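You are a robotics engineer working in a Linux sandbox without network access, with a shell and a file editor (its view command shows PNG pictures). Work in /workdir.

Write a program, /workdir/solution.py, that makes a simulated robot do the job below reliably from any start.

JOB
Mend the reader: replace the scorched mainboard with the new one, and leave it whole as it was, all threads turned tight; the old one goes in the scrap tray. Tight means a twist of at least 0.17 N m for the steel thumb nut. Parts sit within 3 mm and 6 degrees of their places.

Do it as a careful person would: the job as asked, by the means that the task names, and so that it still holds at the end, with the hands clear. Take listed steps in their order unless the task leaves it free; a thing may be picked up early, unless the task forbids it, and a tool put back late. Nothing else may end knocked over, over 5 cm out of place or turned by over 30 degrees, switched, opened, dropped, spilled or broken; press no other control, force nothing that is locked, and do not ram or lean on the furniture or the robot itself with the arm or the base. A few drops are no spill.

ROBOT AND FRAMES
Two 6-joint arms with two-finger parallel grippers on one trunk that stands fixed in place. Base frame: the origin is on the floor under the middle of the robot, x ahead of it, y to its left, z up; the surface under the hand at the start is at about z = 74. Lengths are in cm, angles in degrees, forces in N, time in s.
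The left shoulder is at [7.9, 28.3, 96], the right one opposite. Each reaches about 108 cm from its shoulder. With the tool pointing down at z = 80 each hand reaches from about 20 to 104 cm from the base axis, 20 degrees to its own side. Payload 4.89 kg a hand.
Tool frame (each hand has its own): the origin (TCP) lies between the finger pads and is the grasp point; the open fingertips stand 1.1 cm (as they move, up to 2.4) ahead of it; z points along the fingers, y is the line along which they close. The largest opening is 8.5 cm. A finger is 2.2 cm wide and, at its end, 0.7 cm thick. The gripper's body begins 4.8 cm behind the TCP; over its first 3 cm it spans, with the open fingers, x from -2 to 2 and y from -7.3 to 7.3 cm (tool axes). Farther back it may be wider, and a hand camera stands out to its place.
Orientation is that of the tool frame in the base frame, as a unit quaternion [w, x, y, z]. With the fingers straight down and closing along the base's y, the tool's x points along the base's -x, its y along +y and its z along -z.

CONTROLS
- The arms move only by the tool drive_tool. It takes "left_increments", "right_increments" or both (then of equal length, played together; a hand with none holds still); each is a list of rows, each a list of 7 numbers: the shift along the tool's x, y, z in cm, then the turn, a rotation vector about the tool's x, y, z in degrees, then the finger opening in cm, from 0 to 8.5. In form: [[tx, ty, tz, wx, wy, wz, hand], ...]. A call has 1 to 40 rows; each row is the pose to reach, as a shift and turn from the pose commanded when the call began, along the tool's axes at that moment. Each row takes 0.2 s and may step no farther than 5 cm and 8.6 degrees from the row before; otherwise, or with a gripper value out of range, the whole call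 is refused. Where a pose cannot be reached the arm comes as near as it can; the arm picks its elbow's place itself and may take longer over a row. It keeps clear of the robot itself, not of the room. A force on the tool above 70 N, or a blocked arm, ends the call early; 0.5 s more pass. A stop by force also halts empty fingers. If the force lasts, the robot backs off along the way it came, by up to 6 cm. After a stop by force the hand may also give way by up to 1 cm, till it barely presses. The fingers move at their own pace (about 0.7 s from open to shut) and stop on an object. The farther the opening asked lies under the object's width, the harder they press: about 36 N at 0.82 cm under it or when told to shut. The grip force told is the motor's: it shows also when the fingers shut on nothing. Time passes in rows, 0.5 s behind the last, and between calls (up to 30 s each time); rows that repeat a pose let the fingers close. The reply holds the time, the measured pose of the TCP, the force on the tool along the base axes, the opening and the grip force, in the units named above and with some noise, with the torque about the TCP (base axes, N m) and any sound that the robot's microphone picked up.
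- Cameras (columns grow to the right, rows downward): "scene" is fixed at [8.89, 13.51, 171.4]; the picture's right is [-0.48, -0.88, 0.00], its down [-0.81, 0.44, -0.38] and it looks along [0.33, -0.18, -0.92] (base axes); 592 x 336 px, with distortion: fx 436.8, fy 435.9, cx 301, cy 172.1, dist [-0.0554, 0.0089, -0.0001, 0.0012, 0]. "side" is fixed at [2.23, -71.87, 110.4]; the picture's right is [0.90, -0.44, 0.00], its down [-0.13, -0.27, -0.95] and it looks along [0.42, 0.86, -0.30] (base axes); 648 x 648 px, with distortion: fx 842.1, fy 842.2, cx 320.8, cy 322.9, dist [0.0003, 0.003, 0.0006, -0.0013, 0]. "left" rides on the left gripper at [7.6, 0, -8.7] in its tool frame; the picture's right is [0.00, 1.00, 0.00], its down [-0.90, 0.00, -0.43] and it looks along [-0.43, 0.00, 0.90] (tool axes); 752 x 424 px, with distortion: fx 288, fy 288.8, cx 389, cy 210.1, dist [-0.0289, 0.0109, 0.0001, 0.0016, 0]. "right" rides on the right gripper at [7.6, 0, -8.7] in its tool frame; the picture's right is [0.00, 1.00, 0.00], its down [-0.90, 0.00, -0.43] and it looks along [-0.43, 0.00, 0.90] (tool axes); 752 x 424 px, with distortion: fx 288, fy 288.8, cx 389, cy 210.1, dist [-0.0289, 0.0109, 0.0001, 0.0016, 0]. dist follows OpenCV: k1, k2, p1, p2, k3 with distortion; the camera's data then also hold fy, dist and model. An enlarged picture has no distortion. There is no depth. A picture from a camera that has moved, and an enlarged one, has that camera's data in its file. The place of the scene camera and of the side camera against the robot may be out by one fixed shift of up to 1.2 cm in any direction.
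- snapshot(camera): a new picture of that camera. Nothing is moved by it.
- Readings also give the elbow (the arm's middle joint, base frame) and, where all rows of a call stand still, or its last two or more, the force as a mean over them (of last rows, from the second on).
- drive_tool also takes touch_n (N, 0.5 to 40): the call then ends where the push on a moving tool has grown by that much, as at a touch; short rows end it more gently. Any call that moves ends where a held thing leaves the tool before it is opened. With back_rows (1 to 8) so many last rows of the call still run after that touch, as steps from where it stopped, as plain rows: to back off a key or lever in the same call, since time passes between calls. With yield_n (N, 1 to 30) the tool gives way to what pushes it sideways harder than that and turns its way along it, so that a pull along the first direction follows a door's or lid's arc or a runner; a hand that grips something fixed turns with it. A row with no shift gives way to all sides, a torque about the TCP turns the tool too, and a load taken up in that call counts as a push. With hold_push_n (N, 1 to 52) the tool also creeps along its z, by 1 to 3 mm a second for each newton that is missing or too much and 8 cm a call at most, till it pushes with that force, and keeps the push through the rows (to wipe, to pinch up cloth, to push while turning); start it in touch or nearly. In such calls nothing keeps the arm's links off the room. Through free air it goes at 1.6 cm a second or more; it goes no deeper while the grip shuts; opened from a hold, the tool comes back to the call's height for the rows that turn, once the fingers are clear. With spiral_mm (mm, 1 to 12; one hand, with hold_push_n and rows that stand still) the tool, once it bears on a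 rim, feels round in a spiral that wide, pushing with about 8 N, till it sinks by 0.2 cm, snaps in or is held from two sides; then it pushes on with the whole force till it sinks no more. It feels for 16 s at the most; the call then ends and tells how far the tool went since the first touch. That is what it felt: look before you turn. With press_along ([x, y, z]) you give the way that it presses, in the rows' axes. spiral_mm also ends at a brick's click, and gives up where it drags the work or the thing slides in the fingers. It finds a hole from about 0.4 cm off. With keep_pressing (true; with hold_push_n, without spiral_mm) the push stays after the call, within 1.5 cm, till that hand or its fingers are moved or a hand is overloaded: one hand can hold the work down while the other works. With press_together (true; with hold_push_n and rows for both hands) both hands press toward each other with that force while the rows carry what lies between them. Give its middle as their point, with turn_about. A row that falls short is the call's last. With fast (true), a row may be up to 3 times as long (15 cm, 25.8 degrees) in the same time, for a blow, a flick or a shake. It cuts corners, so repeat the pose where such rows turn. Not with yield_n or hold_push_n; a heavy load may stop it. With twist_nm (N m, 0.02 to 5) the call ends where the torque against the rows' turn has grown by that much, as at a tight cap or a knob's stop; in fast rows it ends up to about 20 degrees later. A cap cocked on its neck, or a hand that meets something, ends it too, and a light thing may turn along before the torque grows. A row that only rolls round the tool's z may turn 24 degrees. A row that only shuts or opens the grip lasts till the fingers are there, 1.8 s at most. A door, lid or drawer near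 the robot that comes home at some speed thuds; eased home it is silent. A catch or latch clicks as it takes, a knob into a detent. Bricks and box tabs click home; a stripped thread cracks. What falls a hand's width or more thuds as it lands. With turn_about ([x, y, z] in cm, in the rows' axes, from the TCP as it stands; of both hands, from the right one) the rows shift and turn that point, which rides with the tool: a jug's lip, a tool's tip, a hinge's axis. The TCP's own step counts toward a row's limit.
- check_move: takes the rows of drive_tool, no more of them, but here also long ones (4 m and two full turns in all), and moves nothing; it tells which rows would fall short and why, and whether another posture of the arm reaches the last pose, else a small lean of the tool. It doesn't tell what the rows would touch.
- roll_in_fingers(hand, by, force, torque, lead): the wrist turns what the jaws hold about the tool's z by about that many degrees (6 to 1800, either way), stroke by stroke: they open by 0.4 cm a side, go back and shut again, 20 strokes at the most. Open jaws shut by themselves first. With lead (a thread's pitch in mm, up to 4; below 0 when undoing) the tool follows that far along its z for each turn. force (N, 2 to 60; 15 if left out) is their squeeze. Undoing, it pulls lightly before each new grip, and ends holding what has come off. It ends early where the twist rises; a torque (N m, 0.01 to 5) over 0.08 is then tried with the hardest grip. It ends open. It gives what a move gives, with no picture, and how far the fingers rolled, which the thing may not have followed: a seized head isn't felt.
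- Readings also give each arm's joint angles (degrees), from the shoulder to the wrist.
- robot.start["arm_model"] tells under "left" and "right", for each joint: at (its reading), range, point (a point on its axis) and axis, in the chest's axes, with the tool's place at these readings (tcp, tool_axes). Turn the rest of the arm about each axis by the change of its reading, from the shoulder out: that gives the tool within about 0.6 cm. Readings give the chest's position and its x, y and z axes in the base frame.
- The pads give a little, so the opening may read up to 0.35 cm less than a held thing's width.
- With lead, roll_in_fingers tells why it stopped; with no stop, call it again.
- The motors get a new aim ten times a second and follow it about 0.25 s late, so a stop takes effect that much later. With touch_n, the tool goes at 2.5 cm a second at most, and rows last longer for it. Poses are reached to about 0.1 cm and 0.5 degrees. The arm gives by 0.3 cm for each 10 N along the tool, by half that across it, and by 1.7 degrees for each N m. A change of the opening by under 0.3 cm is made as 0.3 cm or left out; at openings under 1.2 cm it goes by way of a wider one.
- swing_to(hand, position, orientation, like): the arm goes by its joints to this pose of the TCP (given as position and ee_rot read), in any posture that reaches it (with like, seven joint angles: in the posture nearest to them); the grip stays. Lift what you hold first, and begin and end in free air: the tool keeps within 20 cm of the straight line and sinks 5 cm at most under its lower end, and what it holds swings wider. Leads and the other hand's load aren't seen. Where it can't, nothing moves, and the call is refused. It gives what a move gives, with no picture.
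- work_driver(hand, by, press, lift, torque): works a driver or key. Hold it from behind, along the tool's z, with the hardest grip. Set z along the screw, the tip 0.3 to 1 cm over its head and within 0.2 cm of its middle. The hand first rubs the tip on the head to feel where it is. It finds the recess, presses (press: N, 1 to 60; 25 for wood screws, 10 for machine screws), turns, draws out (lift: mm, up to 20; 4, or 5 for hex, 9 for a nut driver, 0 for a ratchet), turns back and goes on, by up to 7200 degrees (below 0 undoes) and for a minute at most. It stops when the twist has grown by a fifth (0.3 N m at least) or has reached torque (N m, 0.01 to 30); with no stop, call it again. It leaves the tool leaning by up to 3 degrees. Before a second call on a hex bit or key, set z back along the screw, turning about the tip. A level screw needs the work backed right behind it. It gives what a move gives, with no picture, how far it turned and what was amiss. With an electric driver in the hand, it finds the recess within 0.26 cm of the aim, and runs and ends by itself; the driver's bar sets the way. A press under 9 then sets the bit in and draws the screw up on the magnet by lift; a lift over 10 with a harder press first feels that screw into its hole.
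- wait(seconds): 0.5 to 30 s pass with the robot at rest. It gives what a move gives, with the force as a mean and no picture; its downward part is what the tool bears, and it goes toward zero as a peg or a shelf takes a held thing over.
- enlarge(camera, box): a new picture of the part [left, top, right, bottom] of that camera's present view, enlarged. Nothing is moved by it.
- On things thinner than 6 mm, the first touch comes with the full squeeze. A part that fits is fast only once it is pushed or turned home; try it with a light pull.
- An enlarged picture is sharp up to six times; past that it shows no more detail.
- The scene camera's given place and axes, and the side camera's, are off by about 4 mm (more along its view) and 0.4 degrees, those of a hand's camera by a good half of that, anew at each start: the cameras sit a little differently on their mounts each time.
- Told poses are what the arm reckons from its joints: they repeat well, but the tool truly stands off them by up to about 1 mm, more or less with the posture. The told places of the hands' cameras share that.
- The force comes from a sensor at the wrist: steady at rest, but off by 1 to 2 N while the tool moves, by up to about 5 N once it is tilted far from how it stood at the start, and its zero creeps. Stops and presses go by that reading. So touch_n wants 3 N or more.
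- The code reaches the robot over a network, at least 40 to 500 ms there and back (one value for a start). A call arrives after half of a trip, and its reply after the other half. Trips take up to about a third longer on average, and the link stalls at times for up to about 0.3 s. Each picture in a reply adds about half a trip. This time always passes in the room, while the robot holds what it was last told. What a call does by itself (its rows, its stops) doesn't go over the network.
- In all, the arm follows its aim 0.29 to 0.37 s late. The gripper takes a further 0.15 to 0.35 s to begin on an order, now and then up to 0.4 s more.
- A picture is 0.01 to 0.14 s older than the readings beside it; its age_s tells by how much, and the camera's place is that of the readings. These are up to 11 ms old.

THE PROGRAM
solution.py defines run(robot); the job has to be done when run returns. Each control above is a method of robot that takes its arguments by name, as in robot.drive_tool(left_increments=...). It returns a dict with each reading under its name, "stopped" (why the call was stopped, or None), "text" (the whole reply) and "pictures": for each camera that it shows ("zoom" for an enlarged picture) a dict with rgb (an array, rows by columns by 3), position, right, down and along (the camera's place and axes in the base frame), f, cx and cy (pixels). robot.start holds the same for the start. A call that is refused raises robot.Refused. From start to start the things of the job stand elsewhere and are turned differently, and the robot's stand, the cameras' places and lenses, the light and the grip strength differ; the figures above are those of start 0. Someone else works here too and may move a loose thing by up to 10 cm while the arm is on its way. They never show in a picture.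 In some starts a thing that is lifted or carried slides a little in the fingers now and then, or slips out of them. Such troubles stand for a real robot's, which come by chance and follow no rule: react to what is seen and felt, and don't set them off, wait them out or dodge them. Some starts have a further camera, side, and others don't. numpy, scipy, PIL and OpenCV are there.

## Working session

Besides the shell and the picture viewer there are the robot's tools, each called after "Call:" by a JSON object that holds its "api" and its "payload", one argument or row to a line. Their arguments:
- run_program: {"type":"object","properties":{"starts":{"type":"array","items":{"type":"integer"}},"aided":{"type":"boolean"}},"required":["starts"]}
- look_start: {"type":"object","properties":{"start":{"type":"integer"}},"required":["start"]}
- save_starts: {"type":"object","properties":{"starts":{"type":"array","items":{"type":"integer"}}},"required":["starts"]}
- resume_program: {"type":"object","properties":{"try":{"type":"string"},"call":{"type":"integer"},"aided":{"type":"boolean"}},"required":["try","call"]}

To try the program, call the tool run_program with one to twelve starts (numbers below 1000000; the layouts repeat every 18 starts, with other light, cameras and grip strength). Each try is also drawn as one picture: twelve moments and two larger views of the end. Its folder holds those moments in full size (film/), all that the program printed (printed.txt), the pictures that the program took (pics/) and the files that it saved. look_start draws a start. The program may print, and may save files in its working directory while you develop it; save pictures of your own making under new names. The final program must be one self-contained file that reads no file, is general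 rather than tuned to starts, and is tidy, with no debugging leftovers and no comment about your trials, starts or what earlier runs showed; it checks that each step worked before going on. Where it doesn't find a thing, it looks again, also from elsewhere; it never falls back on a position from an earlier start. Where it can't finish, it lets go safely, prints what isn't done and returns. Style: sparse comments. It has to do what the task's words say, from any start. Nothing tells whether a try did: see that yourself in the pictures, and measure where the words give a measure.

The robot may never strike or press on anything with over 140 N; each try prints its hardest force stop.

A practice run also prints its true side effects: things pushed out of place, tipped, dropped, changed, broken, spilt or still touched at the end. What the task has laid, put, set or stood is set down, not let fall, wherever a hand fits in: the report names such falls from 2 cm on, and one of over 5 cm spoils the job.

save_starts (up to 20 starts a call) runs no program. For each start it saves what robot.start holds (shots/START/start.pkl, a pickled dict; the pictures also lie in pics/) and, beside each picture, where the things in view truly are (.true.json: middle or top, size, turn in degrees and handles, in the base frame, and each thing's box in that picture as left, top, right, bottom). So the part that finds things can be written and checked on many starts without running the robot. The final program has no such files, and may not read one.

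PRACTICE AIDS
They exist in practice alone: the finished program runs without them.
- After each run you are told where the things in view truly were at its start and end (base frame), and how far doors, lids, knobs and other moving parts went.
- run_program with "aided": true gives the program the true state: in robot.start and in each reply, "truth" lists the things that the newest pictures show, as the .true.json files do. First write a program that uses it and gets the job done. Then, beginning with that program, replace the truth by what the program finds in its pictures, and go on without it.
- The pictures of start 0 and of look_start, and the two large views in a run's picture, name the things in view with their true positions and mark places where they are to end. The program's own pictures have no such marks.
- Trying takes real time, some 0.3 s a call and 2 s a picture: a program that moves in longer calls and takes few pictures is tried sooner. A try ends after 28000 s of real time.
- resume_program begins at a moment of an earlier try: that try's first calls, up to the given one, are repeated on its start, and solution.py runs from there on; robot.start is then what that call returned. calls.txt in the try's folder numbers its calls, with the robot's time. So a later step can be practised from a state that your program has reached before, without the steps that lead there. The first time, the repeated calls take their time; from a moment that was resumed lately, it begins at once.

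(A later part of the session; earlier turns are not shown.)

```bash
cd /workdir/dev; sed -n 1,345p p4_job.py
```

```text
# ---------------------------------------------------------------- the job

NUT_SEAT, THREAD_TOP, PITCH = 4.0, 4.6, 0.1
TRAY_FLOOR = 0.4
STROKE = 160.0
TIGHT = 0.25
ATTEMPTS = 10
SLACK = 0.55  # how much higher than planned the fingers may take a part

# pose: the one that the part is taken to have; a makeshift grasp only serves to lay the part down anew
Grasp = namedtuple('Grasp', 'tool pose width cost makeshift')


class Grip:
    """How a flat part is taken by its edges.

    tip and lowest: heights of the fingertips' middle and lower corner over the part's underside;
    across: the tool's yaw to the part's; spare and bite: the opening beyond and under its width;
    play: how far the part may be found out of place in the fingers; edge: the height of its edges.
    """

    def __init__(self, width, tip, lowest, across=0, shifts=(0.0,), makeshifts=(), edge=None, spare=1.2, bite=0.85,
                 yaws=(0, 180), leans=(0, 8, -8, 16, -16, 24, -24), play=(2, 0.15, 1, 0.7, 12, 1.5)):
        self.width, self.spare, self.bite, self.edge, self.play = width, spare, bite, edge, play
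        self.open, self.shut, self.makeshifts = width + spare, width - bite, makeshifts
        self.holds = []
        for yaw, lean, shift in product(yaws, leans, shifts + makeshifts):
            rot = pointing_down(across + yaw, lean)
            point = np.array([shift, 0, max(tip, lowest + 1.1 * abs(rot[2, 0]))])
            cost = abs(lean) / 8 + max(0, -lean) / 16 + 0.3 * abs(shift - shifts[0])
            self.holds.append((frame(point - fingertip(width) * rot[:, 2], rot=rot), cost, shift))

    def grasps(self, part):
        """All grasps; for a part that lies aslant also those with the jaws nearer to level."""
        slant = np.degrees(np.arcsin(part.pose[2, 1]))
        for share in (0, 0.4, 0.7, 0.85, 1) if self.edge and part.astray and abs(slant) > 5 else (0,):
            pose, width = part.pose, self.width
            if share:
                width = width * np.cos(np.radians(share * slant)) + self.edge * abs(np.sin(np.radians(share * slant)))
                low_edge = frame((0, -np.sign(slant) * self.width / 2, self.edge), rot=turn([-share * slant, 0, 0]))
                pose = pose @ low_edge @ frame((0, np.sign(slant) * width / 2, -self.edge))
            for tool, cost, shift in self.holds:
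                makeshift = share > 0 or shift in self.makeshifts
                if part.astray or not makeshift:
                    yield Grasp(pose @ tool, pose, width, cost + 2 * makeshift + share, makeshift)


class NutGrip(Grip):
    def grasps(self, nut):
        """For a nut that has fallen over, grasps from which a lean of the hand turns it toward upright."""
        if tilt(nut.pose) < 20:
            yield from (grasp for grasp in super().grasps(nut) if nut.mount is None or tilt(grasp.tool) > 179)
            return
        middle, axis = apply(nut.pose, UP), nut.pose[:3, 2]
        swing = min(tilt(nut.pose), 78) - 22
        bearings = range(0, 360, 45) if tilt(nut.pose) > 160 else [np.degrees(np.arctan2(axis[1], axis[0]))]
        for bearing, (yaw, first, last) in product(bearings, ((180, -22, swing), (0, swing, -22))):
            rot = pointing_down(bearing + yaw, first)
            tool = frame(middle - (fingertip(self.width) - 0.3) * rot[:, 2], rot=rot)
            pose = frame(middle, rot=rot @ pointing_down(0, last).T) @ frame(-1.1 * UP)
            yield Grasp(tool, pose, self.width, first / 50, True)


COVER_GRIP = Grip(4.8, 2.3, 2.2, across=90, spare=1.5, play=(0.15, 2, 1, 12, 0.7, 1.5))
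BAR_GRIP = Grip(2.6, 0.15, 0.1, shifts=(0.0, 2.2, -2.2, 4.2, -4.2), edge=0.8)
BOARD_GRIP = Grip(5.6, -0.3, -0.8, shifts=(0.6,), makeshifts=(-0.3, 1.8, 3.0), edge=0.4, bite=0.6)
NUT_GRIP = NutGrip(2.38, 0.5, 0.15, spare=1.1, yaws=range(0, 360, 45), leans=(0, 12, 24), play=(2, 2, 1, 1e-3, 1e-3, 1e-3))
NUT_TCP = 0.5 + fingertip(2.38)


class Thing:
    """seat: where it goes in the housing; mount: where it sits there now, if it does;
    spot: the place kept for it on the table; astray: it fell, or was not where it had been left."""

    def __init__(self, name, shape, grip=None, side='left', seat=None, mount=None):
        self.name, self.shape, self.grip, self.side = name, shape, grip, side
        self.seat, self.mount = seat, mount
        self.pose, self.spot, self.holder = None, None, None
        self.astray, self.misses = False, []


class Job:
    def __init__(self, robot):
        self.robot = robot
        self.housing = Thing('housing', HOUSING)
        self.tray = Thing('scrap tray', TRAY)
        self.rest = Thing('spare rest', REST)
        self.cover = Thing('cover', COVER, COVER_GRIP, seat=frame(UP * 2.0), mount=frame(UP * 2.0))
        self.bar = Thing('clamp bar', BAR, BAR_GRIP, seat=frame(UP * 2.7), mount=frame(UP * 2.7))
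        self.old = Thing('scorched board', BOARD, BOARD_GRIP, 'right', mount=frame(UP * 1.6))
        self.new = Thing('new board', BOARD, BOARD_GRIP, 'right', seat=frame(UP * 1.6))
        self.nuts = [Thing(f'{name} thumb nut', NUT, NUT_GRIP, seat=frame((x, 0, THREAD_TOP)), mount=frame((x, 0, NUT_SEAT)))
                     for name, x in zip(('first', 'second'), STUDS)]
        self.bench = Bench([self.housing, self.tray, self.rest, self.cover, self.bar, self.old, self.new, *self.nuts])
        self.arms = [Arm(robot, side, self.bench) for side in ('left', 'right')]

    # ------------------------------------------------------------ finding things

    def overview(self, picture=None):
        if picture is None:
            picture = self.robot.snapshot(camera='scene')['pictures']['scene']
        return View(picture, white_balance(picture['rgb']))

    def screened(self, view):
        sheet = (-SHEET_HALF - 1, -1, -1), (SHEET_HALF + 1, SHEET_HIGH + 1, 0.1)
        view.screens.append((self.bench.leaflet @ SHEET, [sheet]))
        return view

    def survey(self):
        scenes = [self.overview(self.robot.start['pictures']['scene'])]
        self.bench.leaflet = find_leaflet(scenes)
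        for arm in self.arms:
            arm.rest()
        scenes.append(self.overview())
        hands = [arm.look() for arm in self.arms]
        self.bench.leaflet = find_leaflet(scenes + hands)
        for view in scenes[1:] + hands:
            self.bench.note_free_table(view)
        self.bench.trace_outline()
        for view in scenes:
            self.screened(view)
        for thing, height in ((self.cover, 2.0), (self.tray, 0.0), (self.new, REST.face)):
            places = [place for view in scenes for place in search(view, thing.shape, (68, 0), (44, 42), TABLE + height, 1)]
            thing.pose = max(places, key=lambda place: place[1])[0]
        self.rest.pose = levelled(self.new.pose, TABLE)
        self.place_reader(self.cover.pose)

    def place_reader(self, pose):
        self.housing.pose = levelled(pose, TABLE)
        for thing in self.bench.things:
            if thing.mount is not None:
                thing.pose = self.housing.pose @ thing.mount

    def stray_nut(self, view, nut, guess):
        """Find the nut on whatever turns out to lie under it."""
        view.screens += [(other.pose, other.shape.boxes) for other in self.bench.others(nut)]
        foot = guess[:3, 3]
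        for _ in range(3):
            pose = fallen_nut(view, foot)
            if pose is None:
                return None
            middle = apply(pose, UP)
            on_stud = min(apart(pose, self.housing.pose @ other.seat) for other in self.nuts) < 0.7
            floor = TABLE + (nut.seat if nut.mount is None else nut.mount)[2, 3] if on_stud else self.bench.ground(middle, nut)
            if abs(floor - foot[2]) < 0.05:
                break
            foot = view.along_ray(middle, floor + 1) - UP
        return standing_nut(view, pose) if tilt(pose) < 1 else pose

    def measure(self, arm, thing, guess, anyhow=False):
        """The thing's pose from an enlarged picture, or None if it is not about where it was guessed."""
        margin = 1.3 if anyhow else 1.1
        view = arm.look(apply(guess, thing.shape.corners * [margin, margin, 1]))
        if thing.shape is NUT:
            return self.stray_nut(view, thing, guess) if anyhow else standing_nut(view, guess)
        pose = lying_pose(view, thing.shape, guess, anyhow)
        if pose is not None and thing.shape is BOARD and is_scorched(view, pose) != (thing is self.old):
            return None
        return pose

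    def wider_views(self, arm):
        home = arm.pose
        yield arm.look(), 14
        for way in ((0, 0), (-10, 0), (0, 12), (0, -12), (10, 0)):
            pose = arm.pulled_in(shifted(home, (*way, 0 if arm.load else 12)))
            if arm.room(pose) > 2:
                arm.travel(pose)
                yield arm.look(), 26
            if way == (0, 0):
                yield self.overview(), 30
        arm.rest()
        yield self.overview(), 44

    def guesses(self, arm, thing):
        last = thing.pose
        yield last
        thing.astray = thing.grip is not None
        heights = {TABLE} if thing.grip is None else {TABLE, TABLE + 2.0, TABLE + 4.0}
        twins = [other.pose for other in self.bench.others(thing) if other.shape is thing.shape]
        tried = []
        for view, radius in self.wider_views(arm):
            self.screened(view)
            places = [place for z in heights for place in search(view, thing.shape, last[:3, 3], radius, z)]
            places = [(pose, score - apart(pose, last) / 200) for pose, score in places
                      if score > 0.3 and all(apart(pose, twin) > 2 for twin in twins) and self.bench.inland(pose[:3, 3]) > -3
                      and leaflet_distance(self.bench.leaflet, [pose[:3, 3]]) > 2]
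            for pose, _ in sorted(places, key=lambda place: -place[1])[:2]:
                turns = np.round(wrap(heading(last) - heading(pose)) / thing.shape.period)
                pose = pose @ frame(yaw=turns * thing.shape.period)
                if sum(apart(pose, earlier) < 2 for earlier in tried) < 2:
                    tried.append(pose)
                    yield pose

    def find(self, arm, thing, rot):
        """Look at the thing where it was last seen, and failing that farther and farther around."""
        if thing.shape is NUT and tilt(thing.pose) > 1:
            thing.pose = frame(apply(thing.pose, UP) - UP)
        last = thing.pose
        for guess in self.guesses(arm, thing):
            turned = turn(UP * (heading(guess) - heading(last))) @ rot
            if not self.go_and_see(arm, thing.shape, guess, turned):
                continue
            pose = self.measure(arm, thing, guess, thing.astray)
            if pose is not None:
                thing.pose, thing.astray = pose, thing.astray and thing.mount is None
                return
        raise Trouble(f'the {thing.name} was not found')

    def go_and_see(self, arm, shape, pose, rot):
        """Go where the part is seen well; a load stays over the table if it can."""
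        for inland, back, yaw in product((5, -99), (0, 3, 7), (0, 25, -25, 60, -60, 90, -90, 180)):
            viewpoint = arm.viewpoint(shape, pose, turn(UP * yaw) @ rot)
            viewpoint = arm.pulled_in(shifted(viewpoint, -back * self.bench.leaflet[:3, 1]))
            if (arm.room(viewpoint) > 1.5 and abs(arm.wrist_angle(viewpoint)) < WRIST_RANGE
                    and (not arm.load or self.bench.inland(viewpoint[:3, 3]) > inland)):
                arm.travel(viewpoint)
                return True
        return False

    def calibrate(self, arm, thing):
        views = []
        for wrist, aside, higher in ((90, 0, 0), (0, 4, 0), (0, -4, 7), (-90, 0, 0)):
            rot = arm.with_wrist_at(frame(thing.pose[:3, 3], rot=DOWN), wrist)[:3, :3]
            if self.go_and_see(arm, thing.shape, shifted(thing.pose, rot[:, 1] * aside + UP * higher), rot):
                views.append(arm.look(apply(thing.pose, thing.shape.corners * [1.1, 1.1, 1])))
        height = 0.0 if thing.seat is None else thing.seat[2, 3]
        mount, pose, share = fit_mount(views, thing.shape, levelled(thing.pose, TABLE + height))
        if len(views) < 3 or share < 0.55:
            raise Trouble(f'the {arm.side} camera could not be checked against the {thing.name}')
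        arm.mount, arm.calibrated, thing.pose = mount, True, pose

    def find_reader(self, arm, rot):
        outside = self.housing if self.cover.mount is None else self.cover
        self.find(arm, outside, rot)
        if not arm.calibrated:
            self.calibrate(arm, outside)
        pose = outside.pose
        if outside is self.cover and abs(pose[2, 3] - TABLE - self.cover.seat[2, 3]) > 1.5:
            self.cover.mount, self.cover.astray = None, True
            return
        self.place_reader(pose)
        outside.pose = pose

    def orient_boards(self, arm):
        """The yellow key in the housing tells which way round the boards go."""
        view = arm.look(apply(self.housing.pose, HOUSING.corners))
        key = plane_grid((-2.8, 1.7), (0.6, 0.3), 0.15, 2.6)
        yaw = max((0, 180), key=lambda a: view.classes_at(apply(self.housing.pose @ frame(yaw=a), key))['yellow'].mean())
        self.new.seat = self.old.mount = frame(UP * self.new.seat[2, 3], yaw)
        self.place_reader(self.housing.pose)

    def locate(self, arm, part, rot):
        if not arm.calibrated or part.mount is not None:
            self.find_reader(arm, rot)
        if part.mount is not None:
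            if part is self.cover:
                return
            if part is self.old:
                self.orient_boards(arm)
            pose = self.measure(arm, part, part.pose)
            if pose is not None:
                part.pose = pose
                return
        self.find(arm, part, rot)
        if part.mount is not None and apart(part.pose, self.housing.pose @ part.mount) > 1.0:
            part.mount, part.astray = None, True
        if part is self.new and not part.astray and abs(part.pose[2, 3] - TABLE - REST.face) < 0.2:
            self.rest.pose = levelled(part.pose, TABLE)

    def gauge(self, arm):
        """Measure how the load lies in the fingers."""
        part = arm.load
        view = arm.look(apply(arm.pose @ arm.hold, part.shape.corners * [1.15, 1.15, 1]), at_load=True)
        for reach in (0.3, 0.9, 1.5):
            pose, share = refine([view], part.shape, view.tool @ arm.hold, part.grip.play, reach)
            if share > 0.6:
                arm.hold = inverse(view.tool) @ pose
                return
        raise Trouble(f'the {part.name} could not be made out in the fingers')

    # ------------------------------------------------------------ choosing grips and places

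    def sinking(self, part, tool, width, margin):
        """How far the hand would stand in the table or in other things."""
        points = apply(tool, hand_points(width, width + part.grip.spare))
        return max(0.0, (self.bench.ground(points, part, margin) - points[:, 2]).max() + 0.08)

    def over_floor(self, part, tool, width):
        return raised(tool, min(self.sinking(part, tool, width, 0.1), SLACK))

    def crowding(self, part, tool, width):
        hard, near = (self.sinking(part, tool, width, margin) for margin in (0.1, 0.5))
        return 2 * min(hard, SLACK) + 20 * np.sqrt(max(0.0, hard - SLACK)) + min(near - hard, 1.5)

    def strain(self, arm, pose, tool):
        """What speaks against holding a part in this pose and lifting it from there."""
        high = raised(tool, max(0.0, TABLE + 6.8 - pose[2, 3]))
        wrist_range = WRIST_RANGE - 10 - 60 * (1 + tool[2, 2])
        return (10 * max(0, arm.stretch(high) - REACH + 0.1) + 2 * max(0, 3 - min(arm.room(tool), arm.room(high)))
                + max(0, abs(arm.wrist_angle(tool)) - wrist_range))

    def best_goal(self, arm, part, hold, goals, start):
        """The least awkward of the goals for this hold, and its cost."""
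        if part.shape is NUT:
            goals = [goal @ frame(yaw=yaw) for goal in goals for yaw in range(0, 360, 30)]
        tools = [goal @ inverse(hold) for goal in goals]
        costs = [self.strain(arm, goal, tool) + abs(arm.wrist_angle(tool) - arm.wrist_angle(start)) / 200
                 + max(0.0, self.crowding(part, tool, part.grip.width) - 2 * SLACK) for goal, tool in zip(goals, tools)]
        return goals[int(np.argmin(costs))], min(costs)

    def choose(self, part, goals, arms):
        """The arm and the grasp that suit the part's place and one of its goals best."""
        options = []
        for grasp in part.grip.grasps(part):
            tip = grasp.tool @ frame(UP * 2)
            misses = sum(np.linalg.norm(miss[:3, 3] - tip[:3, 3]) < 0.8 and abs(miss[:3, 1] @ tip[:3, 1]) > 0.997
                         for miss in part.misses)
            cost = grasp.cost + 6 * misses + self.crowding(part, grasp.tool, grasp.width)
            options += [(cost + 2.5 * (arm.side != part.side) + self.strain(arm, grasp.pose, grasp.tool)
                         + abs(arm.wrist_angle(grasp.tool) - arm.wrist_angle(arm.pose)) / 300, arm, grasp) for arm in arms]
        best = np.inf, None, None
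        for cost, arm, grasp in sorted(options, key=lambda option: option[0]):
            if cost < best[0] and goals and not grasp.makeshift:
                cost += self.best_goal(arm, part, inverse(grasp.tool) @ grasp.pose, goals, grasp.tool)[1]
            if cost < best[0]:
                best = cost, arm, grasp
        return best[1:]

    def free_spot(self, part, yaw):
        arm = part.holder or self.choose(part, [], self.arms)[0]
        hold = arm.hold if part.holder else inverse(part.grip.holds[0][0])
        cells, room = self.bench.cells, self.bench.elbow_room(part, yaw)
        way = cells - self.housing.pose[:3, 3]
        merit = np.minimum(room, 9) - 0.1 * np.linalg.norm(way, axis=-1) - 2.5 * (way[..., 1] * arm.sign < 0)
        merit -= 0.6 * np.maximum(cells[..., 1] - WALL + 27, 0)
        merit -= 0.4 * np.maximum(np.linalg.norm(cells - arm.shoulder, axis=-1) - REACH - 3, 0)
        behind = apply(inverse(self.bench.leaflet), cells)[..., 1] > 4
        merit[(room < 2) | behind | (cells[..., 0] < 30) | (cells[..., 1] < -28)] = -np.inf
        for index in np.argsort(-merit, axis=None)[:np.isfinite(merit).sum()]:
            spot = frame(cells.reshape(-1, 3)[index], yaw)
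            tools = [raised(pose, 2) @ inverse(hold) for pose in both_ways(spot)]
            if all(30 < arm.stretch(tool) < REACH - 4 and arm.room(tool) > 5 for tool in tools):
                return spot
```

```bash
cd /workdir/dev; sed -n 345,700p p4_job.py
```

```text
                return spot
        return None

    def reserve_spot(self, part):
        """Find the part a place on the table; if room is short, take one that was kept for another."""
        for _ in range(2):
            for turned in (0, 90, 45, -45):
                part.spot = self.free_spot(part, heading(part.pose) + turned)
                if part.spot is not None:
                    return
            for other in self.bench.things:
                other.spot = None
        raise Trouble(f'there is no free place for the {part.name}')

    def parking_pose(self, arm):
        part = arm.load
        part.pose = arm.pose @ arm.hold
        if part.spot is None or self.best_goal(arm, part, arm.hold, both_ways(part.spot), arm.pose)[1] > 3:
            self.reserve_spot(part)
        return self.best_goal(arm, part, arm.hold, both_ways(part.spot), arm.pose)[0]

    # ------------------------------------------------------------ taking and laying down

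    def look_at(self, part, goals):
        arm, grasp = self.choose(part, goals(), self.arms)
        for other in self.arms:
            if other is not arm:
                other.rest()
        arm.opening = arm.free_opening = part.grip.open
        self.locate(arm, part, pointing_down(tool_yaw(grasp.tool)) if part.astray else grasp.tool[:3, :3])
        return arm

    def reach_round(self, arm, part, goals):
        """Bring the open fingers down round the part, with a last look just above it."""
        grasp = self.choose(part, goals(), [arm])[1]
        if arm.stretch(grasp.tool) > REACH + 0.3:
            raise Trouble(f'the {part.name} is out of reach')
        arm.opening = arm.free_opening = grasp.width + part.grip.spare
        jaws = grasp.tool[:3, 1]
        height = part.shape.size[2] + 3.2 - (grasp.tool[2, 3] - grasp.pose[2, 3]) + 5 * abs(jaws[2])
        above = (max(height, 1.8) + 2 * grasp.makeshift) * (UP - jaws[2] * jaws)
        hover = shifted(grasp.tool, above)
        arm.travel(hover)
        blocked = arm.pose[2, 3] > hover[2, 3] + 0.3 and arm.feel(hover, 0.45, 5)
        if not blocked and not grasp.makeshift:
            pose = self.measure(arm, part, part.pose)
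            if pose is None or apart(pose, part.pose) > 1.0:
                raise Trouble(f'the {part.name} is no longer where it was')
            grasp = grasp._replace(tool=pose @ inverse(part.pose) @ grasp.tool, pose=pose)
            part.pose = pose
        if not blocked:
            tool = self.over_floor(part, grasp.tool, grasp.width)
            arm.align(shifted(tool, above))
            blocked = arm.feel(tool, 0.25, 5) and arm.pose[2, 3] > grasp.tool[2, 3] + SLACK
        if blocked:
            part.misses.append(grasp.tool @ frame(UP * 2))
            raise Trouble(f'the fingers met something on the way to the {part.name}')
        return grasp

    def pick(self, arm, part, goals):
        grasp = self.reach_round(arm, part, goals)
        if part.shape is NUT and part.mount is not None:
            self.unscrew(arm, part)
            grasp = grasp._replace(pose=part.pose)
        else:
            arm.set_fingers(grasp.width - part.grip.bite)
            if not arm.grips(grasp.width, part.grip.width):
                part.misses.append(grasp.tool @ frame(UP * 2))
                raise Trouble(f'the fingers did not get hold of the {part.name}')
        mount, part.mount, part.holder, part.astray = part.mount, None, arm, grasp.makeshift
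        arm.load, arm.hold = part, inverse(arm.pose) @ grasp.pose
        if arm.feel(arm.lifted(arm.pose), 0.4, 7):
            arm.let_go()
            part.mount = part.seat if part.shape is NUT else mount
            part.misses.append(grasp.tool @ frame(UP * 2))
            raise Trouble(f'the {part.name} did not come away')

    def release(self, arm):
        opening = arm.load.grip.open
        arm.let_go()
        arm.set_fingers(opening)
        arm.travel(arm.pose)

    def set_down(self, arm, goal):
        part = arm.load
        tool = self.over_floor(part, goal @ inverse(arm.hold), part.grip.width)
        doubt = 2.5 if part.astray else 0.8
        arm.travel(tool)
        if arm.feel(raised(tool, doubt), 0.35, 5) or not arm.feel(raised(tool, -doubt), 0.12, 4):
            self.bench.free &= part.shape.distance(goal, self.bench.cells) > 0
            part.spot = None
            raise Trouble(f'the {part.name} did not meet a level place')
        self.release(arm)
        part.pose = goal

    def park(self, part):
        def goals():
            return [] if part.spot is None else both_ways(part.spot)

        def put(arm):
            goal = self.parking_pose(arm)
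            self.go_and_see(arm, part.shape, goal, (goal @ inverse(arm.hold))[:3, :3])
            self.gauge(arm)
            self.bench.note_free_table(arm.look())
            if (~self.bench.free[part.shape.distance(goal, self.bench.cells) < 1.0]).sum() > 2:
                part.spot = None
                raise Trouble(f'the place for the {part.name} is not free')
            self.set_down(arm, goal)
            return True

        def done():
            room = min(other.shape.distance(other.pose, apply(part.pose, part.shape.corners)).min()
                       for other in self.bench.others(part))
            return part.mount is None and part.pose[2, 3] < TABLE + 0.3 and tilt(part.pose) < 2 and room > 3

        self.transfer(part, goals, put, done)
        part.spot = None

    def scrap(self, part):
        def goals():
            return both_ways(levelled(self.tray.pose, TABLE + TRAY_FLOOR) @ frame(yaw=90))

        def put(arm):
            goal, _ = self.best_goal(arm, part, arm.hold, goals(), arm.pose)
            self.find(arm, self.tray, (goal @ inverse(arm.hold))[:3, :3])
            self.gauge(arm)
            self.set_down(arm, self.best_goal(arm, part, arm.hold, goals(), arm.pose)[0])

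        def done():
            inside = abs(apply(inverse(self.tray.pose) @ part.pose, BOARD.corners)) < (7.6, 5.4, 1.5)
            return inside.all() and (not part.astray or len(part.misses) > 2)

        self.transfer(part, goals, put, done)

    def fit(self, part):
        def goals():
            return [self.housing.pose @ part.seat]

        def tool_at_seat(arm):
            return self.best_goal(arm, part, arm.hold, goals(), arm.pose)[0] @ inverse(arm.hold)

        def put(arm):
            self.find_reader(arm, tool_at_seat(arm)[:3, :3])
            self.gauge(arm)
            self.insert(arm, tool_at_seat(arm))

        def done():
            off = inverse(goals()[0]) @ part.pose
            if part.shape is NUT:
                return part.mount is not None and apart(off, np.eye(4)) < 0.3
            return (apart(off, np.eye(4)) < 0.25 and abs(off[2, 3]) < 0.2
                    and tilt(off) < 1.6 and abs(heading(off)) < 4)

        self.transfer(part, goals, put, done)
        part.mount = part.seat

    def insert(self, arm, tool):
        part = arm.load
        if arm.stretch(arm.lifted(tool)) > REACH + 0.3:
            raise Trouble(f'the reader is out of reach with the {part.name}')
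        arm.travel(tool)
        arm.align(arm.lifted(tool))
        if not arm.feel(raised(tool, -0.7), 0.15, 5):
            raise Trouble(f'the {part.name} did not meet its seat')
        for radius in (0.08, 0.16, 0.26):
            if arm.pose[2, 3] > tool[2, 3] + 0.26:
                self.wiggle(arm, radius)
        if arm.pose[2, 3] > tool[2, 3] + 0.3:
            raise Trouble(f'the {part.name} did not go down into its place')
        self.release(arm)
        part.mount, part.pose = part.seat, self.housing.pose @ part.seat

    def wiggle(self, arm, radius):
        level = levelled(frame(arm.pose[:3, 3]), arm.pose[2, 3])
        angles = np.linspace(0, 4 * np.pi, 25)[1:]
        size = np.minimum(np.sin(angles / 4) * 2, 1)
        poses = [shifted(level, radius * s * np.array([np.cos(a), np.sin(a), 0]))
                 @ frame(yaw=5 * radius * s * np.sin(1.5 * a)) @ frame(rot=arm.pose[:3, :3]) for a, s in zip(angles, size)]
        arm.follow(poses, **arm.press_options(8))

    def withdraw(self):
        for arm in self.arms:
            if not arm.load and arm.opening < arm.free_opening:
                arm.set_fingers(arm.free_opening)
            arm.travel(arm.pose)

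    def lay_aside(self, arm):
        part = arm.load
        part.astray = True
        self.set_down(arm, self.parking_pose(arm))
        part.spot = None

    def persist(self, step):
        """Repeat a step till it tells that it is done."""
        troubles = 0
        for _ in range(3 * ATTEMPTS):
            try:
                if troubles:
                    self.withdraw()
                if step(troubles):
                    return
            except Trouble as trouble:
                troubles += 1
                if troubles == ATTEMPTS:
                    raise
                print(f'Trying again: {trouble}.')
        raise Trouble('the part did not stay where it was put')

    def transfer(self, part, goals, put, done):
        def step(troubles):
            if part.holder and (part.astray or troubles % 3 == 2):
                self.lay_aside(part.holder)
            if not part.holder:
                arm = self.look_at(part, goals)
                if done():
                    return True
                self.pick(arm, part, goals)
            return not part.astray and put(part.holder)

        self.persist(step)
        part.astray, part.misses = False, []

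    # ------------------------------------------------------------ the thumb nuts

    def regrip(self, arm, nut, wrist):
        """Open, roll to this wrist angle and shut again on the nut."""
        angle = arm.wrist_angle(arm.pose) - wrist
        sink = arm.pose[2, 3] - (TABLE + nut.mount[2, 3] + NUT_TCP)
        count = int(abs(angle) / 23.5) + 1
        shares = [0] + [k / count for k in range(1, count + 1)] + [1, 1]
        rows = [[0, 0, sink * share, 0, 0, angle * share, NUT_GRIP.open] for share in shares]
        rows[-1][6] = arm.opening = NUT_GRIP.shut
        arm.drive(rows)
        if not arm.grips(NUT_GRIP.width, NUT_GRIP.width):
            raise Trouble(f'the fingers did not get hold of the {nut.name}')

    @staticmethod
    def note_turn(nut, angle):
        """Keep count of where the nut stands on its thread."""
        height = np.clip(nut.mount[2, 3] - PITCH * angle / 360, NUT_SEAT, THREAD_TOP)
        nut.mount = frame((*nut.seat[:2, 3], height))

    def unscrew(self, arm, nut):
        self.regrip(arm, nut, -STROKE)
        arm.roll(-35, 2.5, **arm.press_options(10))
        for _ in range(11):
            self.regrip(arm, nut, -STROKE)
            arm.roll(-2 * STROKE, 23.5, -PITCH * 2 * STROKE / 360)
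            self.note_turn(nut, -2 * STROKE)
            if nut.mount[2, 3] > THREAD_TOP - 0.1 and not arm.feel(raised(arm.pose, 0.5), 0.1, 3):
                nut.pose = frame(arm.pose[:3, 3] - UP * NUT_TCP)
                return
        raise Trouble(f'the {nut.name} did not come off')

    def turn_tight(self, arm, nut):
        """Turn in small steps and read the twist at rest, bearing down so that the housing stays put."""
        arm.set_fingers(NUT_GRIP.open)
        slack = arm.twist
        self.regrip(arm, nut, arm.wrist_angle(arm.pose) % 90)
        twists = [0.0]
        while len(twists) < 25 and arm.pose[2, 3] > TABLE + nut.mount[2, 3] + NUT_TCP - 0.35:
            arm.roll(2, 2, GIVE * (np.clip(60 * twists[-1], 3, 10) - arm.push))
            twists.append(arm.twist - slack)
            if min(twists[-2:]) > TIGHT:
                return True
        return np.sort(twists)[-3:].min() > TIGHT - 0.04

    def screw_down(self, arm, nut):
        """Tell whether the nut became tight within the turns that its thread has."""
        for _ in range(11):
            self.regrip(arm, nut, STROKE)
            step = 23.5 if nut.mount[2, 3] > NUT_SEAT + 0.2 else 9.0
            met = arm.roll(2 * STROKE, step, twist_nm=0.1, **arm.press_options(4))
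            self.note_turn(nut, STROKE - arm.wrist_angle(arm.pose))
            if met and self.turn_tight(arm, nut):
                return nut.mount[2, 3] < NUT_SEAT + 0.2
        return False

    def fasten(self, nut):
        def goals():
            return [nut.pose]

        def step(troubles):
            if nut.mount is None:
                self.fit(nut)
            arm = self.look_at(nut, goals)
            if nut.mount is None:
                return False
            self.reach_round(arm, nut, goals)
            tight = self.screw_down(arm, nut)
            self.withdraw()
            if not tight:
                self.park(nut)
                raise Trouble(f'the {nut.name} did not run down its thread to the cover')
            return True

        self.persist(step)

    # ------------------------------------------------------------ the whole

    def prepare(self):
        def step(troubles):
            self.survey()
            for part in (self.cover, self.bar, *self.nuts):
                self.reserve_spot(part)
            return True

        self.persist(step)

    def steps(self):
        taken_off = (*self.nuts, self.cover, self.bar)
        return ([('find the parts', self.prepare)]
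                + [(f'take off the {part.name}', partial(self.park, part)) for part in taken_off]
                + [('put the scorched board in the scrap tray', partial(self.scrap, self.old))]
                + [(f'fit the {part.name}', partial(self.fit, part)) for part in (self.new, self.bar, self.cover)]
                + [(f'screw the {nut.name} tight', partial(self.fasten, nut)) for nut in self.nuts])

    def stand_clear(self):
        for arm in self.arms:
            for _ in range(3):
                try:
                    self.withdraw()
                    if arm.load:
                        self.lay_aside(arm)
                    arm.rest()
                    break
                except Trouble as trouble:
                    print(f'While clearing the {arm.side} hand: {trouble}.')


def run(robot):
    job = Job(robot)
    steps = job.steps()
    try:
        while steps:
            steps[0][1]()
            steps.pop(0)
        print('The reader is mended: new board in, both nuts tight, the old board in the scrap tray.')
    except Trouble as trouble:
        print(f'Stopped, as {trouble}. Not done: ' + '; '.join(name for name, _ in steps) + '.')
    job.stand_clear()
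```

```bash
cd /workdir/dev; cat build.py bundle.py dbg.py mock.py dbgmock.py ed.py kl.py
```

```text
import sys
parts=''.join(open('/workdir/dev/%s.py'%n).read() for n in ('p0_head','p1_vision','p2_parts','p3_arm','p4_job'))
a=sys.argv[1:]
if a and a[0]=='final': open('/workdir/solution.py','w').write(parts)
else:
    o=dict(x.split('=') for x in a)
    res=(('/workdir/runs/'+o['run'],int(o['step'])) if 'run' in o else None)
    open('/workdir/solution.py','w').write(parts+'\nRESUME=%r\nSTOP=%s\nDROPS=%s\nDROPSTEPS=%s\nSEED=%s\n'%(res,o.get('stop','None'),o.get('drops',0),o.get('dropsteps','range(11)'),o.get('seed',0))+open('/workdir/dev/dbg.py').read())
from vt import *
import copy
D=pickle.load(open('d008.pkl','rb'))
gain=white_balance(pickle.load(open('../shots/0/start.pkl','rb'))['pictures']['left']['rgb'])
def bundle(groups,mount0,fixm=False):
    # groups: (builder, p0, views, pose0, perview)
    xs=[np.array(mount0)]+[np.r_[0,0,0,g[1]] for g in groups]
    cuts=np.cumsum([len(x) for x in xs])[:-1]; x=np.concatenate(xs)
    for span in (0.3,0.2,0.12,0.08,0.08):
        parts=np.split(x,cuts); M=[]
        for g,p in zip(groups,parts[1:]):
            sh=g[0](*p[3:]); pose=g[3]@frame([*p[:2],0],p[2])
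            for v in g[2]:
                v.pose=nudged(v.told,parts[0]); 
                m=trace(v,sh,pose,span)
                # jacobian of local points wrt params by nearest match
                eye=apply(inverse(pose),v.eye)
                base=np.vstack([e.visible(eye)[0] for e in sh.edges]); ids=np.concatenate([[k]*len(e.visible(eye)[0]) for k,e in enumerate(sh.edges)])
                idx=np.array([np.argmin(np.linalg.norm(base-q,axis=1)) for q in m[:,:3]],int)
                J=[]
                for k in range(len(p)-3):
                    q=p[3:].copy(); q[k]+=1e-6
                    b2=np.vstack([e.visible(eye)[0] for e in g[0](*q).edges]); J.append(((b2-base)/1e-6)[idx] if len(b2)==len(base) else 0*base[idx])
                M.append((v,m,np.array(J).reshape(-1,len(m),3),p[3:].copy()))
        def err(x):
            parts=np.split(x,cuts); out=[]; i=0
            for g,p in zip(groups,parts[1:]):
                pose=g[3]@frame([*p[:2],0],p[2])
                for _ in g[2]:
                    v,m,J,p0=M[i]; i+=1
                    mm=m.copy(); mm[:,:3]+=np.tensordot(p[3:]-p0,J,1)
                    out.append(robust(misfit(v,mm,pose,nudged(v.told,parts[0])),m[:,8],max(0.02,span/5)))
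                out.append((p[3:]-g[1])*3)
            out.append((parts[0]-mount0)*(1000 if fixm else 0)); out.append(parts[0]/0.3)
            return np.concatenate(out)
        x=least_squares(err,x,x_scale='jac',max_nfev=20).x
    parts=np.split(x,cuts); print('mount',parts[0].round(3))
    res=[]
    for g,p in zip(groups,parts[1:]):
        pose=g[3]@frame([*p[:2],0],p[2]); print(g[0].__name__,ps(pose),p[3:].round(3))
        for v in g[2]: v.pose=nudged(v.told,parts[0])
        diag(g[2],g[0](*p[3:]),pose); res.append((g[0](*p[3:]),pose))
    return parts[0],res
def housing(ox,oy,oz,ix,iy,iz):
    s=copy.copy(HOUSING); s.edges=[Edge(rectangle(ox,oy),oz,WARM,wall=None,spacing=.31),Edge(rectangle(ix,iy),iz,-BRIGHT,spacing=0.31,trim=0.4)]; return s
def cover(bx,by,bz,r1,r2,r3,w,rz,cz):
    s=copy.copy(COVER); s.edges=[Edge(rectangle(7.5,5.5),cz,YELLOW,wall=2.0,spacing=0.41),Edge(rectangle(bx,by),bz,-YELLOW,wall=bz-2.0,spacing=.31)]+[ring(r+side*w,rz,BRIGHT*side,reach=0.2) for r in (r1,r2,r3) for side in (-1,1)]; return s
def bar(hx,hy,z,r):
    s=copy.copy(BAR); s.edges=[Edge(rectangle(hx,hy),z,BRIGHT,wall=None,spacing=0.21)]+[ring(r,z,-BRIGHT,(x,0),16,reach=0.3) for x in STUDS]; return s
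if __name__=='__main__':
    V=lambda idx:[mk(D[i],gain) for i in idx]
    G=[(cover,[2.4,2.6,3.45,.56,1.15,1.74,.09,3.6,2.0],V(range(6)),frame([48.25,38.15,74],-90.5)),
       (housing,[7.45,5.45,2,7.08,5.08,2],V(range(12,18)),frame([39.6,15.2,74],-116.5)),
       (bar,[6.9,1.3,.8,.38],V((6,7,8)),frame([40,40,74],-90.5))]
    bundle(G,np.load('mount0.npy'))
    bundle([(housing,[7.45,5.45,2,7.08,5.08,2],V(range(26,32)),frame([39.6,15.2,74],-116.5))],np.load('mount0.npy'))


# ================================================================ DEBUG (not in the final build)
import pickle as _pk, time as _time, os as _os
_N = {'calls': 0, 'clock': 0.0, 'pic': 0}
_LOG = open('log.txt', 'w')
def _log(*a):
    print('[%4d %6.1f]' % (_N['calls'], _N['clock']), *a, file=_LOG, flush=True)
def _ps(p):
    return 'None' if p is None else '(%.2f %.2f %.2f y%.1f t%.1f)' % (*p[:3, 3], heading(p), tilt(p))
class _Robot:
    def __init__(s, r): s.r, s.start, s.Refused = r, r.start, r.Refused
    def __getattr__(s, n):
        f = getattr(s.r, n)
        def g(**k):
            out = f(**k); _N['calls'] += 1; _N['clock'] = out.get('clock', _N['clock']); _N['last'] = out
            return out
        return g
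_drive = Arm.drive
def _d(self, rows, **o):
    try:
        return _drive(self, rows, **o)
    finally:
        r = _N.get('last', {})
        extra = [l for l in r.get('text', '').split('\n') if not l.startswith(('left', 'right', 'chest', 'clock', 'stop'))]
        _log('   ', self.side[0], len(rows), {k: v for k, v in o.items() if k != 'press_along'} or '', self.pose[:3, 3].round(2), 'w%.0f t%.1f' % (self.wrist_angle(self.pose), 180 - tilt(self.pose)), 'gap', self.gap, self.squeeze,
             'F', r.get(self.side + '_force'), 'T', r.get(self.side + '_torque'), (r.get('stopped') or '')[:90], extra or '')
Arm.drive = _d
_refine = refine
def refine(views, shape, guess, freedom=LEVEL, reach=0.9):
    pose, share = _refine(views, shape, guess, freedom, reach)
    if not _N.get('quiet'): _log('      refine', 'level' if freedom is LEVEL else 'loose' if freedom is LOOSE else 'held', reach, _ps(pose), '%.2f' % share)
    _N['fit'] = (views[0], shape, pose)
    return pose, share
def _draw(tag, view, shape, pose):
    im = np.clip(view.rgb, 0, 255).astype('u1').copy()
    m = trace(view, shape, pose, 0.08)
    if shape is NUT and tilt(pose) > 1:
        cv2.arrowedLine(im, *[tuple(int(c) for c in p) for p in view.project(apply(pose, [UP, 3 * UP]))], (255, 0, 255), 2)
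    elif len(m):
        for p, e, w, s in zip(view.project(apply(pose, m[:, :3])), misfit(view, m, pose), m[:, 8], m[:, 7]):
            cv2.circle(im, (int(p[0] * 16), int(p[1] * 16)), 20, (0, 255, 0) if abs(e) < max(0.045, 1 / s) and w > 0.4 else (255, 0, 0), -1, cv2.LINE_AA, 4)
    cv2.imwrite('v%04d_%s.jpg' % (_N['calls'], tag), im[..., ::-1])
_look = Arm.look
def _l(self, points=None, at_load=False):
    v = _look(self, points, at_load)
    _N['view'] = v
    return v
Arm.look = _l
def _keep(tag, view, guess, mount):
    d = dict(view.__dict__); d['rgb'] = cv2.imencode('.jpg', np.clip(view.rgb, 0, 255).astype('u1'), [1, 97])[1]
    _pk.dump((d, guess), open('k%04d_%s.pkl' % (_N['calls'], tag), 'wb'))
def _wrapm(name, before=None, after=None):
    f = getattr(Job, name)
    def g(self, *a, **k):
        _log(name, *[getattr(x, 'name', getattr(x, 'side', '')) for x in a])
        if before: before(self, *a)
        try:
            out = f(self, *a, **k)
        except Trouble as t:
            _log('TROUBLE in', name, t)
            if name == 'gauge': _draw('gaugefail', *_N['fit'])
            raise
        if after: after(self, out, *a)
        return out
    setattr(Job, name, g)
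def _am(self, out, arm, thing, guess, anyhow=False):
    _log('   ->', thing.name, _ps(out), 'from', _ps(guess), 'anyhow' * anyhow)
    tag = thing.name.split()[-1] + 'A' * anyhow
    _draw(tag + ('' if out is not None else '_none'), _N['view'], thing.shape, out if out is not None else guess); _keep(tag, _N['view'], guess, arm.mount)
_wrapm('measure', after=_am)
def _bg(self, arm): _N['hold'] = arm.hold
def _ag(self, out, arm):
    d = inverse(_N['hold']) @ arm.hold
    _log('   -> hold change', d[:3, 3].round(2), rotvec(d[:3, :3]).round(1)); _draw('held', *_N['fit']); _keep('held' + arm.load.name.split()[-1], _N['view'], _N['view'].tool @ _N['hold'], arm.mount)
_wrapm('gauge', _bg, _ag)
_wrapm('calibrate', after=lambda s, o, arm, t: _log('   -> mount', arm.mount.round(3), _ps(t.pose)))
_wrapm('survey', after=lambda s, o: _log('   ->', 'leaflet', _ps(s.bench.leaflet), *[(t.name, _ps(t.pose)) for t in (s.cover, s.tray, s.new)]))
def _ar(s, o, p):
    _log('   ->', _ps(p.spot)); cv2.imwrite('free.png', cv2.resize(s.bench.free[::-1, ::-1].astype('u1') * 255, None, fx=4, fy=4, interpolation=0))
_wrapm('reserve_spot', after=_ar)
_wrapm('choose', after=lambda s, o, p, *a: _log('   ->', o[0].side, 'MAKESHIFT' * o[1].makeshift, o[1].tool[:3, 3].round(2), 'w%.0f t%.0f' % (o[0].wrist_angle(o[1].tool), 180 - tilt(o[1].tool)), 'width %.2f cost %.1f crowd %.1f sink %.2f stretch %.1f room %.1f' % (o[1].width, o[1].cost, s.crowding(p, o[1].tool, o[1].width), s.sinking(p, o[1].tool, o[1].width, 0.1), o[0].stretch(o[1].tool), o[0].room(o[1].tool))))
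_wrapm('insert', before=lambda s, arm, tool: _log('   -> tool', tool[:3, 3].round(2)))
for _n in ('find', 'reach_round', 'pick', 'set_down', 'wiggle', 'unscrew', 'screw_down', 'turn_tight', 'lay_aside', 'withdraw', 'orient_boards', 'park', 'scrap', 'fit', 'fasten'):
    _wrapm(_n)
_search = search
def search(view, shape, centre, radius, z, count=3):
    out = _search(view, shape, centre, radius, z, count)
    _log('      search', radius, z, *['%s %.2f' % (_ps(p), s) for p, s in out])
    return out
def _state(job):
    return dict(things=[{k: v for k, v in t.__dict__.items() if k in ('pose', 'spot', 'seat', 'mount')} for t in job.bench.things],
                arms=[{k: v for k, v in a.__dict__.items() if k in ('mount', 'calibrated', 'gain', 'opening', 'free_opening')} for a in job.arms],
                leaflet=job.bench.leaflet, free=job.bench.free, outline=job.bench.outline, pictures=job.robot.start['pictures'])
_steps = Job.steps
_ARMED = {'rows': None, 'left': 0}
def _arm_drop(s, arm, part, goals):
    _ARMED['rows'] = None
    if _ARMED['left'] > 0 and not part.astray:
        _ARMED['left'] -= 1; _ARMED['rows'] = int(_N['rng'].integers(6, 50))
_wrapm('pick', before=_arm_drop)
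_d0 = Arm.drive
def _dd(self, rows, **o):
    if self.load and _ARMED['rows'] is not None and not self.load.astray and 'hold_push_n' not in o:
        k = _ARMED['rows']; _ARMED['rows'] -= len(rows)
        if k < len(rows):
            _ARMED['rows'] = None; print('DROP', self.load.name, 'call', _N['calls']); _log('DROP', self.load.name, k, 'of', len(rows))
            rows = [[*r[:6], self.gap + 0.4 if i >= k else r[6]] for i, r in enumerate(rows[:k + 8])]
            rows += [rows[-1]] * min(3, 40 - len(rows))
    return _d0(self, rows, **o)
Arm.drive = _dd
def _s(self):
    out = []
    for i, (name, f) in enumerate(_steps(self)):
        def g(i=i, name=name, f=f):
            if i:
                self.arms[0].read(self.robot.wait(seconds=0.5))
                _pk.dump(_state(self), open('state%d.pkl' % i, 'wb'))
            _log('=====', i, name); print('step', i, name, 'call', _N['calls'], 'clock', _N['clock'])
            _ARMED.update(left=DROPS * (i in DROPSTEPS), rows=None)
            f()
        out.append((name, g))
    if RESUME:
        st = _pk.load(open(RESUME[0] + '/state%d.pkl' % RESUME[1], 'rb'))
        for t, d in zip(self.bench.things, st['things']): t.__dict__.update(d)
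        for a, d in zip(self.arms, st['arms']): a.__dict__.update(d)
        self.bench.leaflet, self.bench.free, self.bench.outline = st['leaflet'], st['free'], st['outline']
        out = out[RESUME[1]:]
    return out[:STOP]
Job.steps = _s
_run = run
def run(robot):
    r = _Robot(robot); _N['rng'] = np.random.default_rng(int(abs(robot.start['pictures']['scene']['position'][0]) * 1000) + SEED if not RESUME else SEED)
    if RESUME:
        r.start = dict(robot.start); r.start['pictures'] = _pk.load(open(RESUME[0] + '/state%d.pkl' % RESUME[1], 'rb'))['pictures']
    _run(r)
    print('calls', _N['calls'], 'clock', _N['clock'], 'cpu %.0f' % _time.process_time())
import sys,time
from truth import load
exec(''.join(open('/workdir/dev/%s.py'%n).read() for n in ('p0_head','p1_vision','p2_parts','p3_arm','p4_job')))
class Mock:
    class Refused(Exception): pass
    def __init__(s,start):
        s.start=start; s.r=dict(start); s.clock=0; s.job=None; s.minroom=99; s.maxstretch=0; s.maxw=0
    def snapshot(s,camera): return {'pictures':{camera:s.start['pictures'][camera]}}
    def drive_tool(s,left_increments=None,right_increments=None,**o):
        side='left' if left_increments else 'right'; rows=left_increments or right_increments
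        arm=s.job.arms[side=='right']; assert 0<len(rows)<=40
        prev=np.zeros(6); w=arm.wrist_angle(arm.pose)
        for r in rows:
            r=np.array(r[:6]); d=r-prev; pure=np.allclose(d[[0,1,3,4]],0)
            assert np.linalg.norm(d[:3])<=5 and np.linalg.norm(d[3:])<=(24 if pure else 8.6),(d,len(rows))
            prev=r; p=nudged(arm.pose,r)
            s.minroom=min(s.minroom,arm.room(p)); s.maxstretch=max(s.maxstretch,arm.stretch(p))
            w+=wrap(arm.wrist_angle(p)-w); s.maxw=max(s.maxw,abs(w))
        s.clock+=0.2*len(rows)+0.8
        q=Rotation.from_matrix(p[:3,:3]).as_quat()
        s.r[side+'_position']=p[:3,3]; s.r[side+'_ee_rot']=[q[3],*q[:3]]; s.r[side+'_finger_gap']=rows[-1][6]; s.r['stopped']=None; s.r[side+'_grasp_force']=30
        return s.r
Arm.grips=lambda s,a,b:True
_f=Arm.feel
def feel(s,goal,step,force):
    up={0.12:0.8,0.15:0.7}.get(step,0); _f(s,raised(goal,up),step,force); return up>0
Arm.feel=feel
_r=Arm.roll
def roll(s,*a,**o): _r(s,*a,**o); return 'twist_nm' in o
Arm.roll=roll
Job.measure=lambda s,arm,t,g,a=False:g
Job.gauge=lambda s,arm:None
Job.turn_tight=lambda s,a,n:n.mount[2,3]<4.01
Job.orient_boards=lambda s,arm:None
fit_mount=lambda v,sh,g:(np.zeros(6),g,1)
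_l=Arm.look
def look(s,points=None,at_load=False):
    v=_l(s); 
    if s.robot.clock>15: v.screens=[(np.eye(4),[((-999,)*3,(999,)*3)])]; v.sees=lambda p:np.zeros(p.shape[:-1],bool)
    return v
Arm.look=look
_rr=Job.reach_round
def rr(s,arm,part,goals):
    g=_rr(s,arm,part,goals); c=s.crowding(part,g.tool,g.width); s.note.append('%s:%s%d'%(part.name.split()[-1][:3],arm.side[0],180.5-tilt(arm.pose))+('(%.1f)'%c if c else '')); return g
Job.reach_round=rr
ims=[]
for st in map(int,sys.argv[1:]):
    d,T=load(st); m=Mock(d); job=m.job=Job(m); job.note=[]; t=time.time()
    steps=job.steps(); steps[0][1](); spots=[(p.name.split()[-1],p.spot) for p in job.bench.things if p.spot is not None]
    job.new.pose=levelled(frame(T['mainboard'][0],T['mainboard'][1]-90),75.4); job.rest.pose=levelled(job.new.pose,74); job.tray.pose=levelled(frame(*T['scrap tray']),74); job.place_reader(frame(*T['yellow cover']))
    v=job.overview(); im=np.clip(v.rgb,0,255).astype('u1').copy()
    for p in job.bench.things:
        if p.spot is not None: cv2.polylines(im,[v.project(apply(p.spot,p.shape.corners[::2])).astype('i')],True,(255,0,0),2)
    ims.append(cv2.resize(im,(390,222),interpolation=cv2.INTER_AREA))
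    m.clock=16
    try:
        for n,f in steps[1:]: f()
        job.stand_clear()
    except Trouble as e: print('FAIL',n,e)
    print(st,'clock %.0f room %.1f stretch %.1f w %.0f cpu %.0f'%(m.clock,m.minroom,m.maxstretch,m.maxw,time.time()-t),*job.note)
while len(ims)%4: ims.append(ims[0]*0)
cv2.imwrite('/workdir/m.png',np.vstack([np.hstack(ims[i:i+4]) for i in range(0,len(ims),4)])[...,::-1])
import sys
src=open('/workdir/dev/mock.py').read()
src=src.replace("ims=[]","""_pp=Job.parking_pose
def pp(s,arm):
    sp=arm.load.spot; g=_pp(s,arm); p=arm.load
    print('  park',p.name,None if sp is None else (sp[:2,3].round(1),round(heading(sp))),g[:2,3].round(1),round(heading(g)),'cost0 %.1f'%s.strain(arm,p.spot,arm.hold),'w %.0f'%arm.wrist_angle(p.spot@inverse(arm.hold)), 'room %.1f'%arm.room(p.spot@inverse(arm.hold)))
    return g
Job.parking_pose=pp
ims=[]""")
exec(src)
class F:
    def __init__(s,n): s.n='/workdir/dev/'+n+'.py'; s.s=open(s.n).read()
    def rep(s,a,b):
        assert s.s.count(a)==1,(s.s.count(a),a)
        s.s=s.s.replace(a,b); open(s.n,'w').write(s.s); return s
    def between(s,a,b,new):
        i=s.s.index(a); j=s.s.index(b,i); s.s=s.s[:i]+new+s.s[j:]; open(s.n,'w').write(s.s); return s
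import pickle,sys,glob
exec(''.join(open('/workdir/dev/%s.py'%n).read() for n in ('p0_head','p1_vision','p2_parts','p3_arm','p4_job')))
def kload(f):
    d,g=pickle.load(open(f,'rb'))
    v=View.__new__(View); v.__dict__.update(d); v.rgb=cv2.imdecode(d['rgb'],1).astype(np.float32)
    return v,g
def ps(p): return 'None' if p is None else '(%.2f %.2f %.2f y%.1f t%.1f)' % (*p[:3, 3], heading(p), tilt(p))
def draw(view,shape,pose,r=20):
    im=np.clip(view.rgb,0,255).astype('u1').copy(); m=trace(view,shape,pose,0.08)
    for p,e,w,s in zip(view.project(apply(pose,m[:,:3])),misfit(view,m,pose),m[:,8],m[:,7]):
        cv2.circle(im,(int(p[0]*16),int(p[1]*16)),r,(0,255,0) if abs(e)<max(0.045,1/s) and w>0.4 else (255,0,0),-1,cv2.LINE_AA,4)
    return im
```

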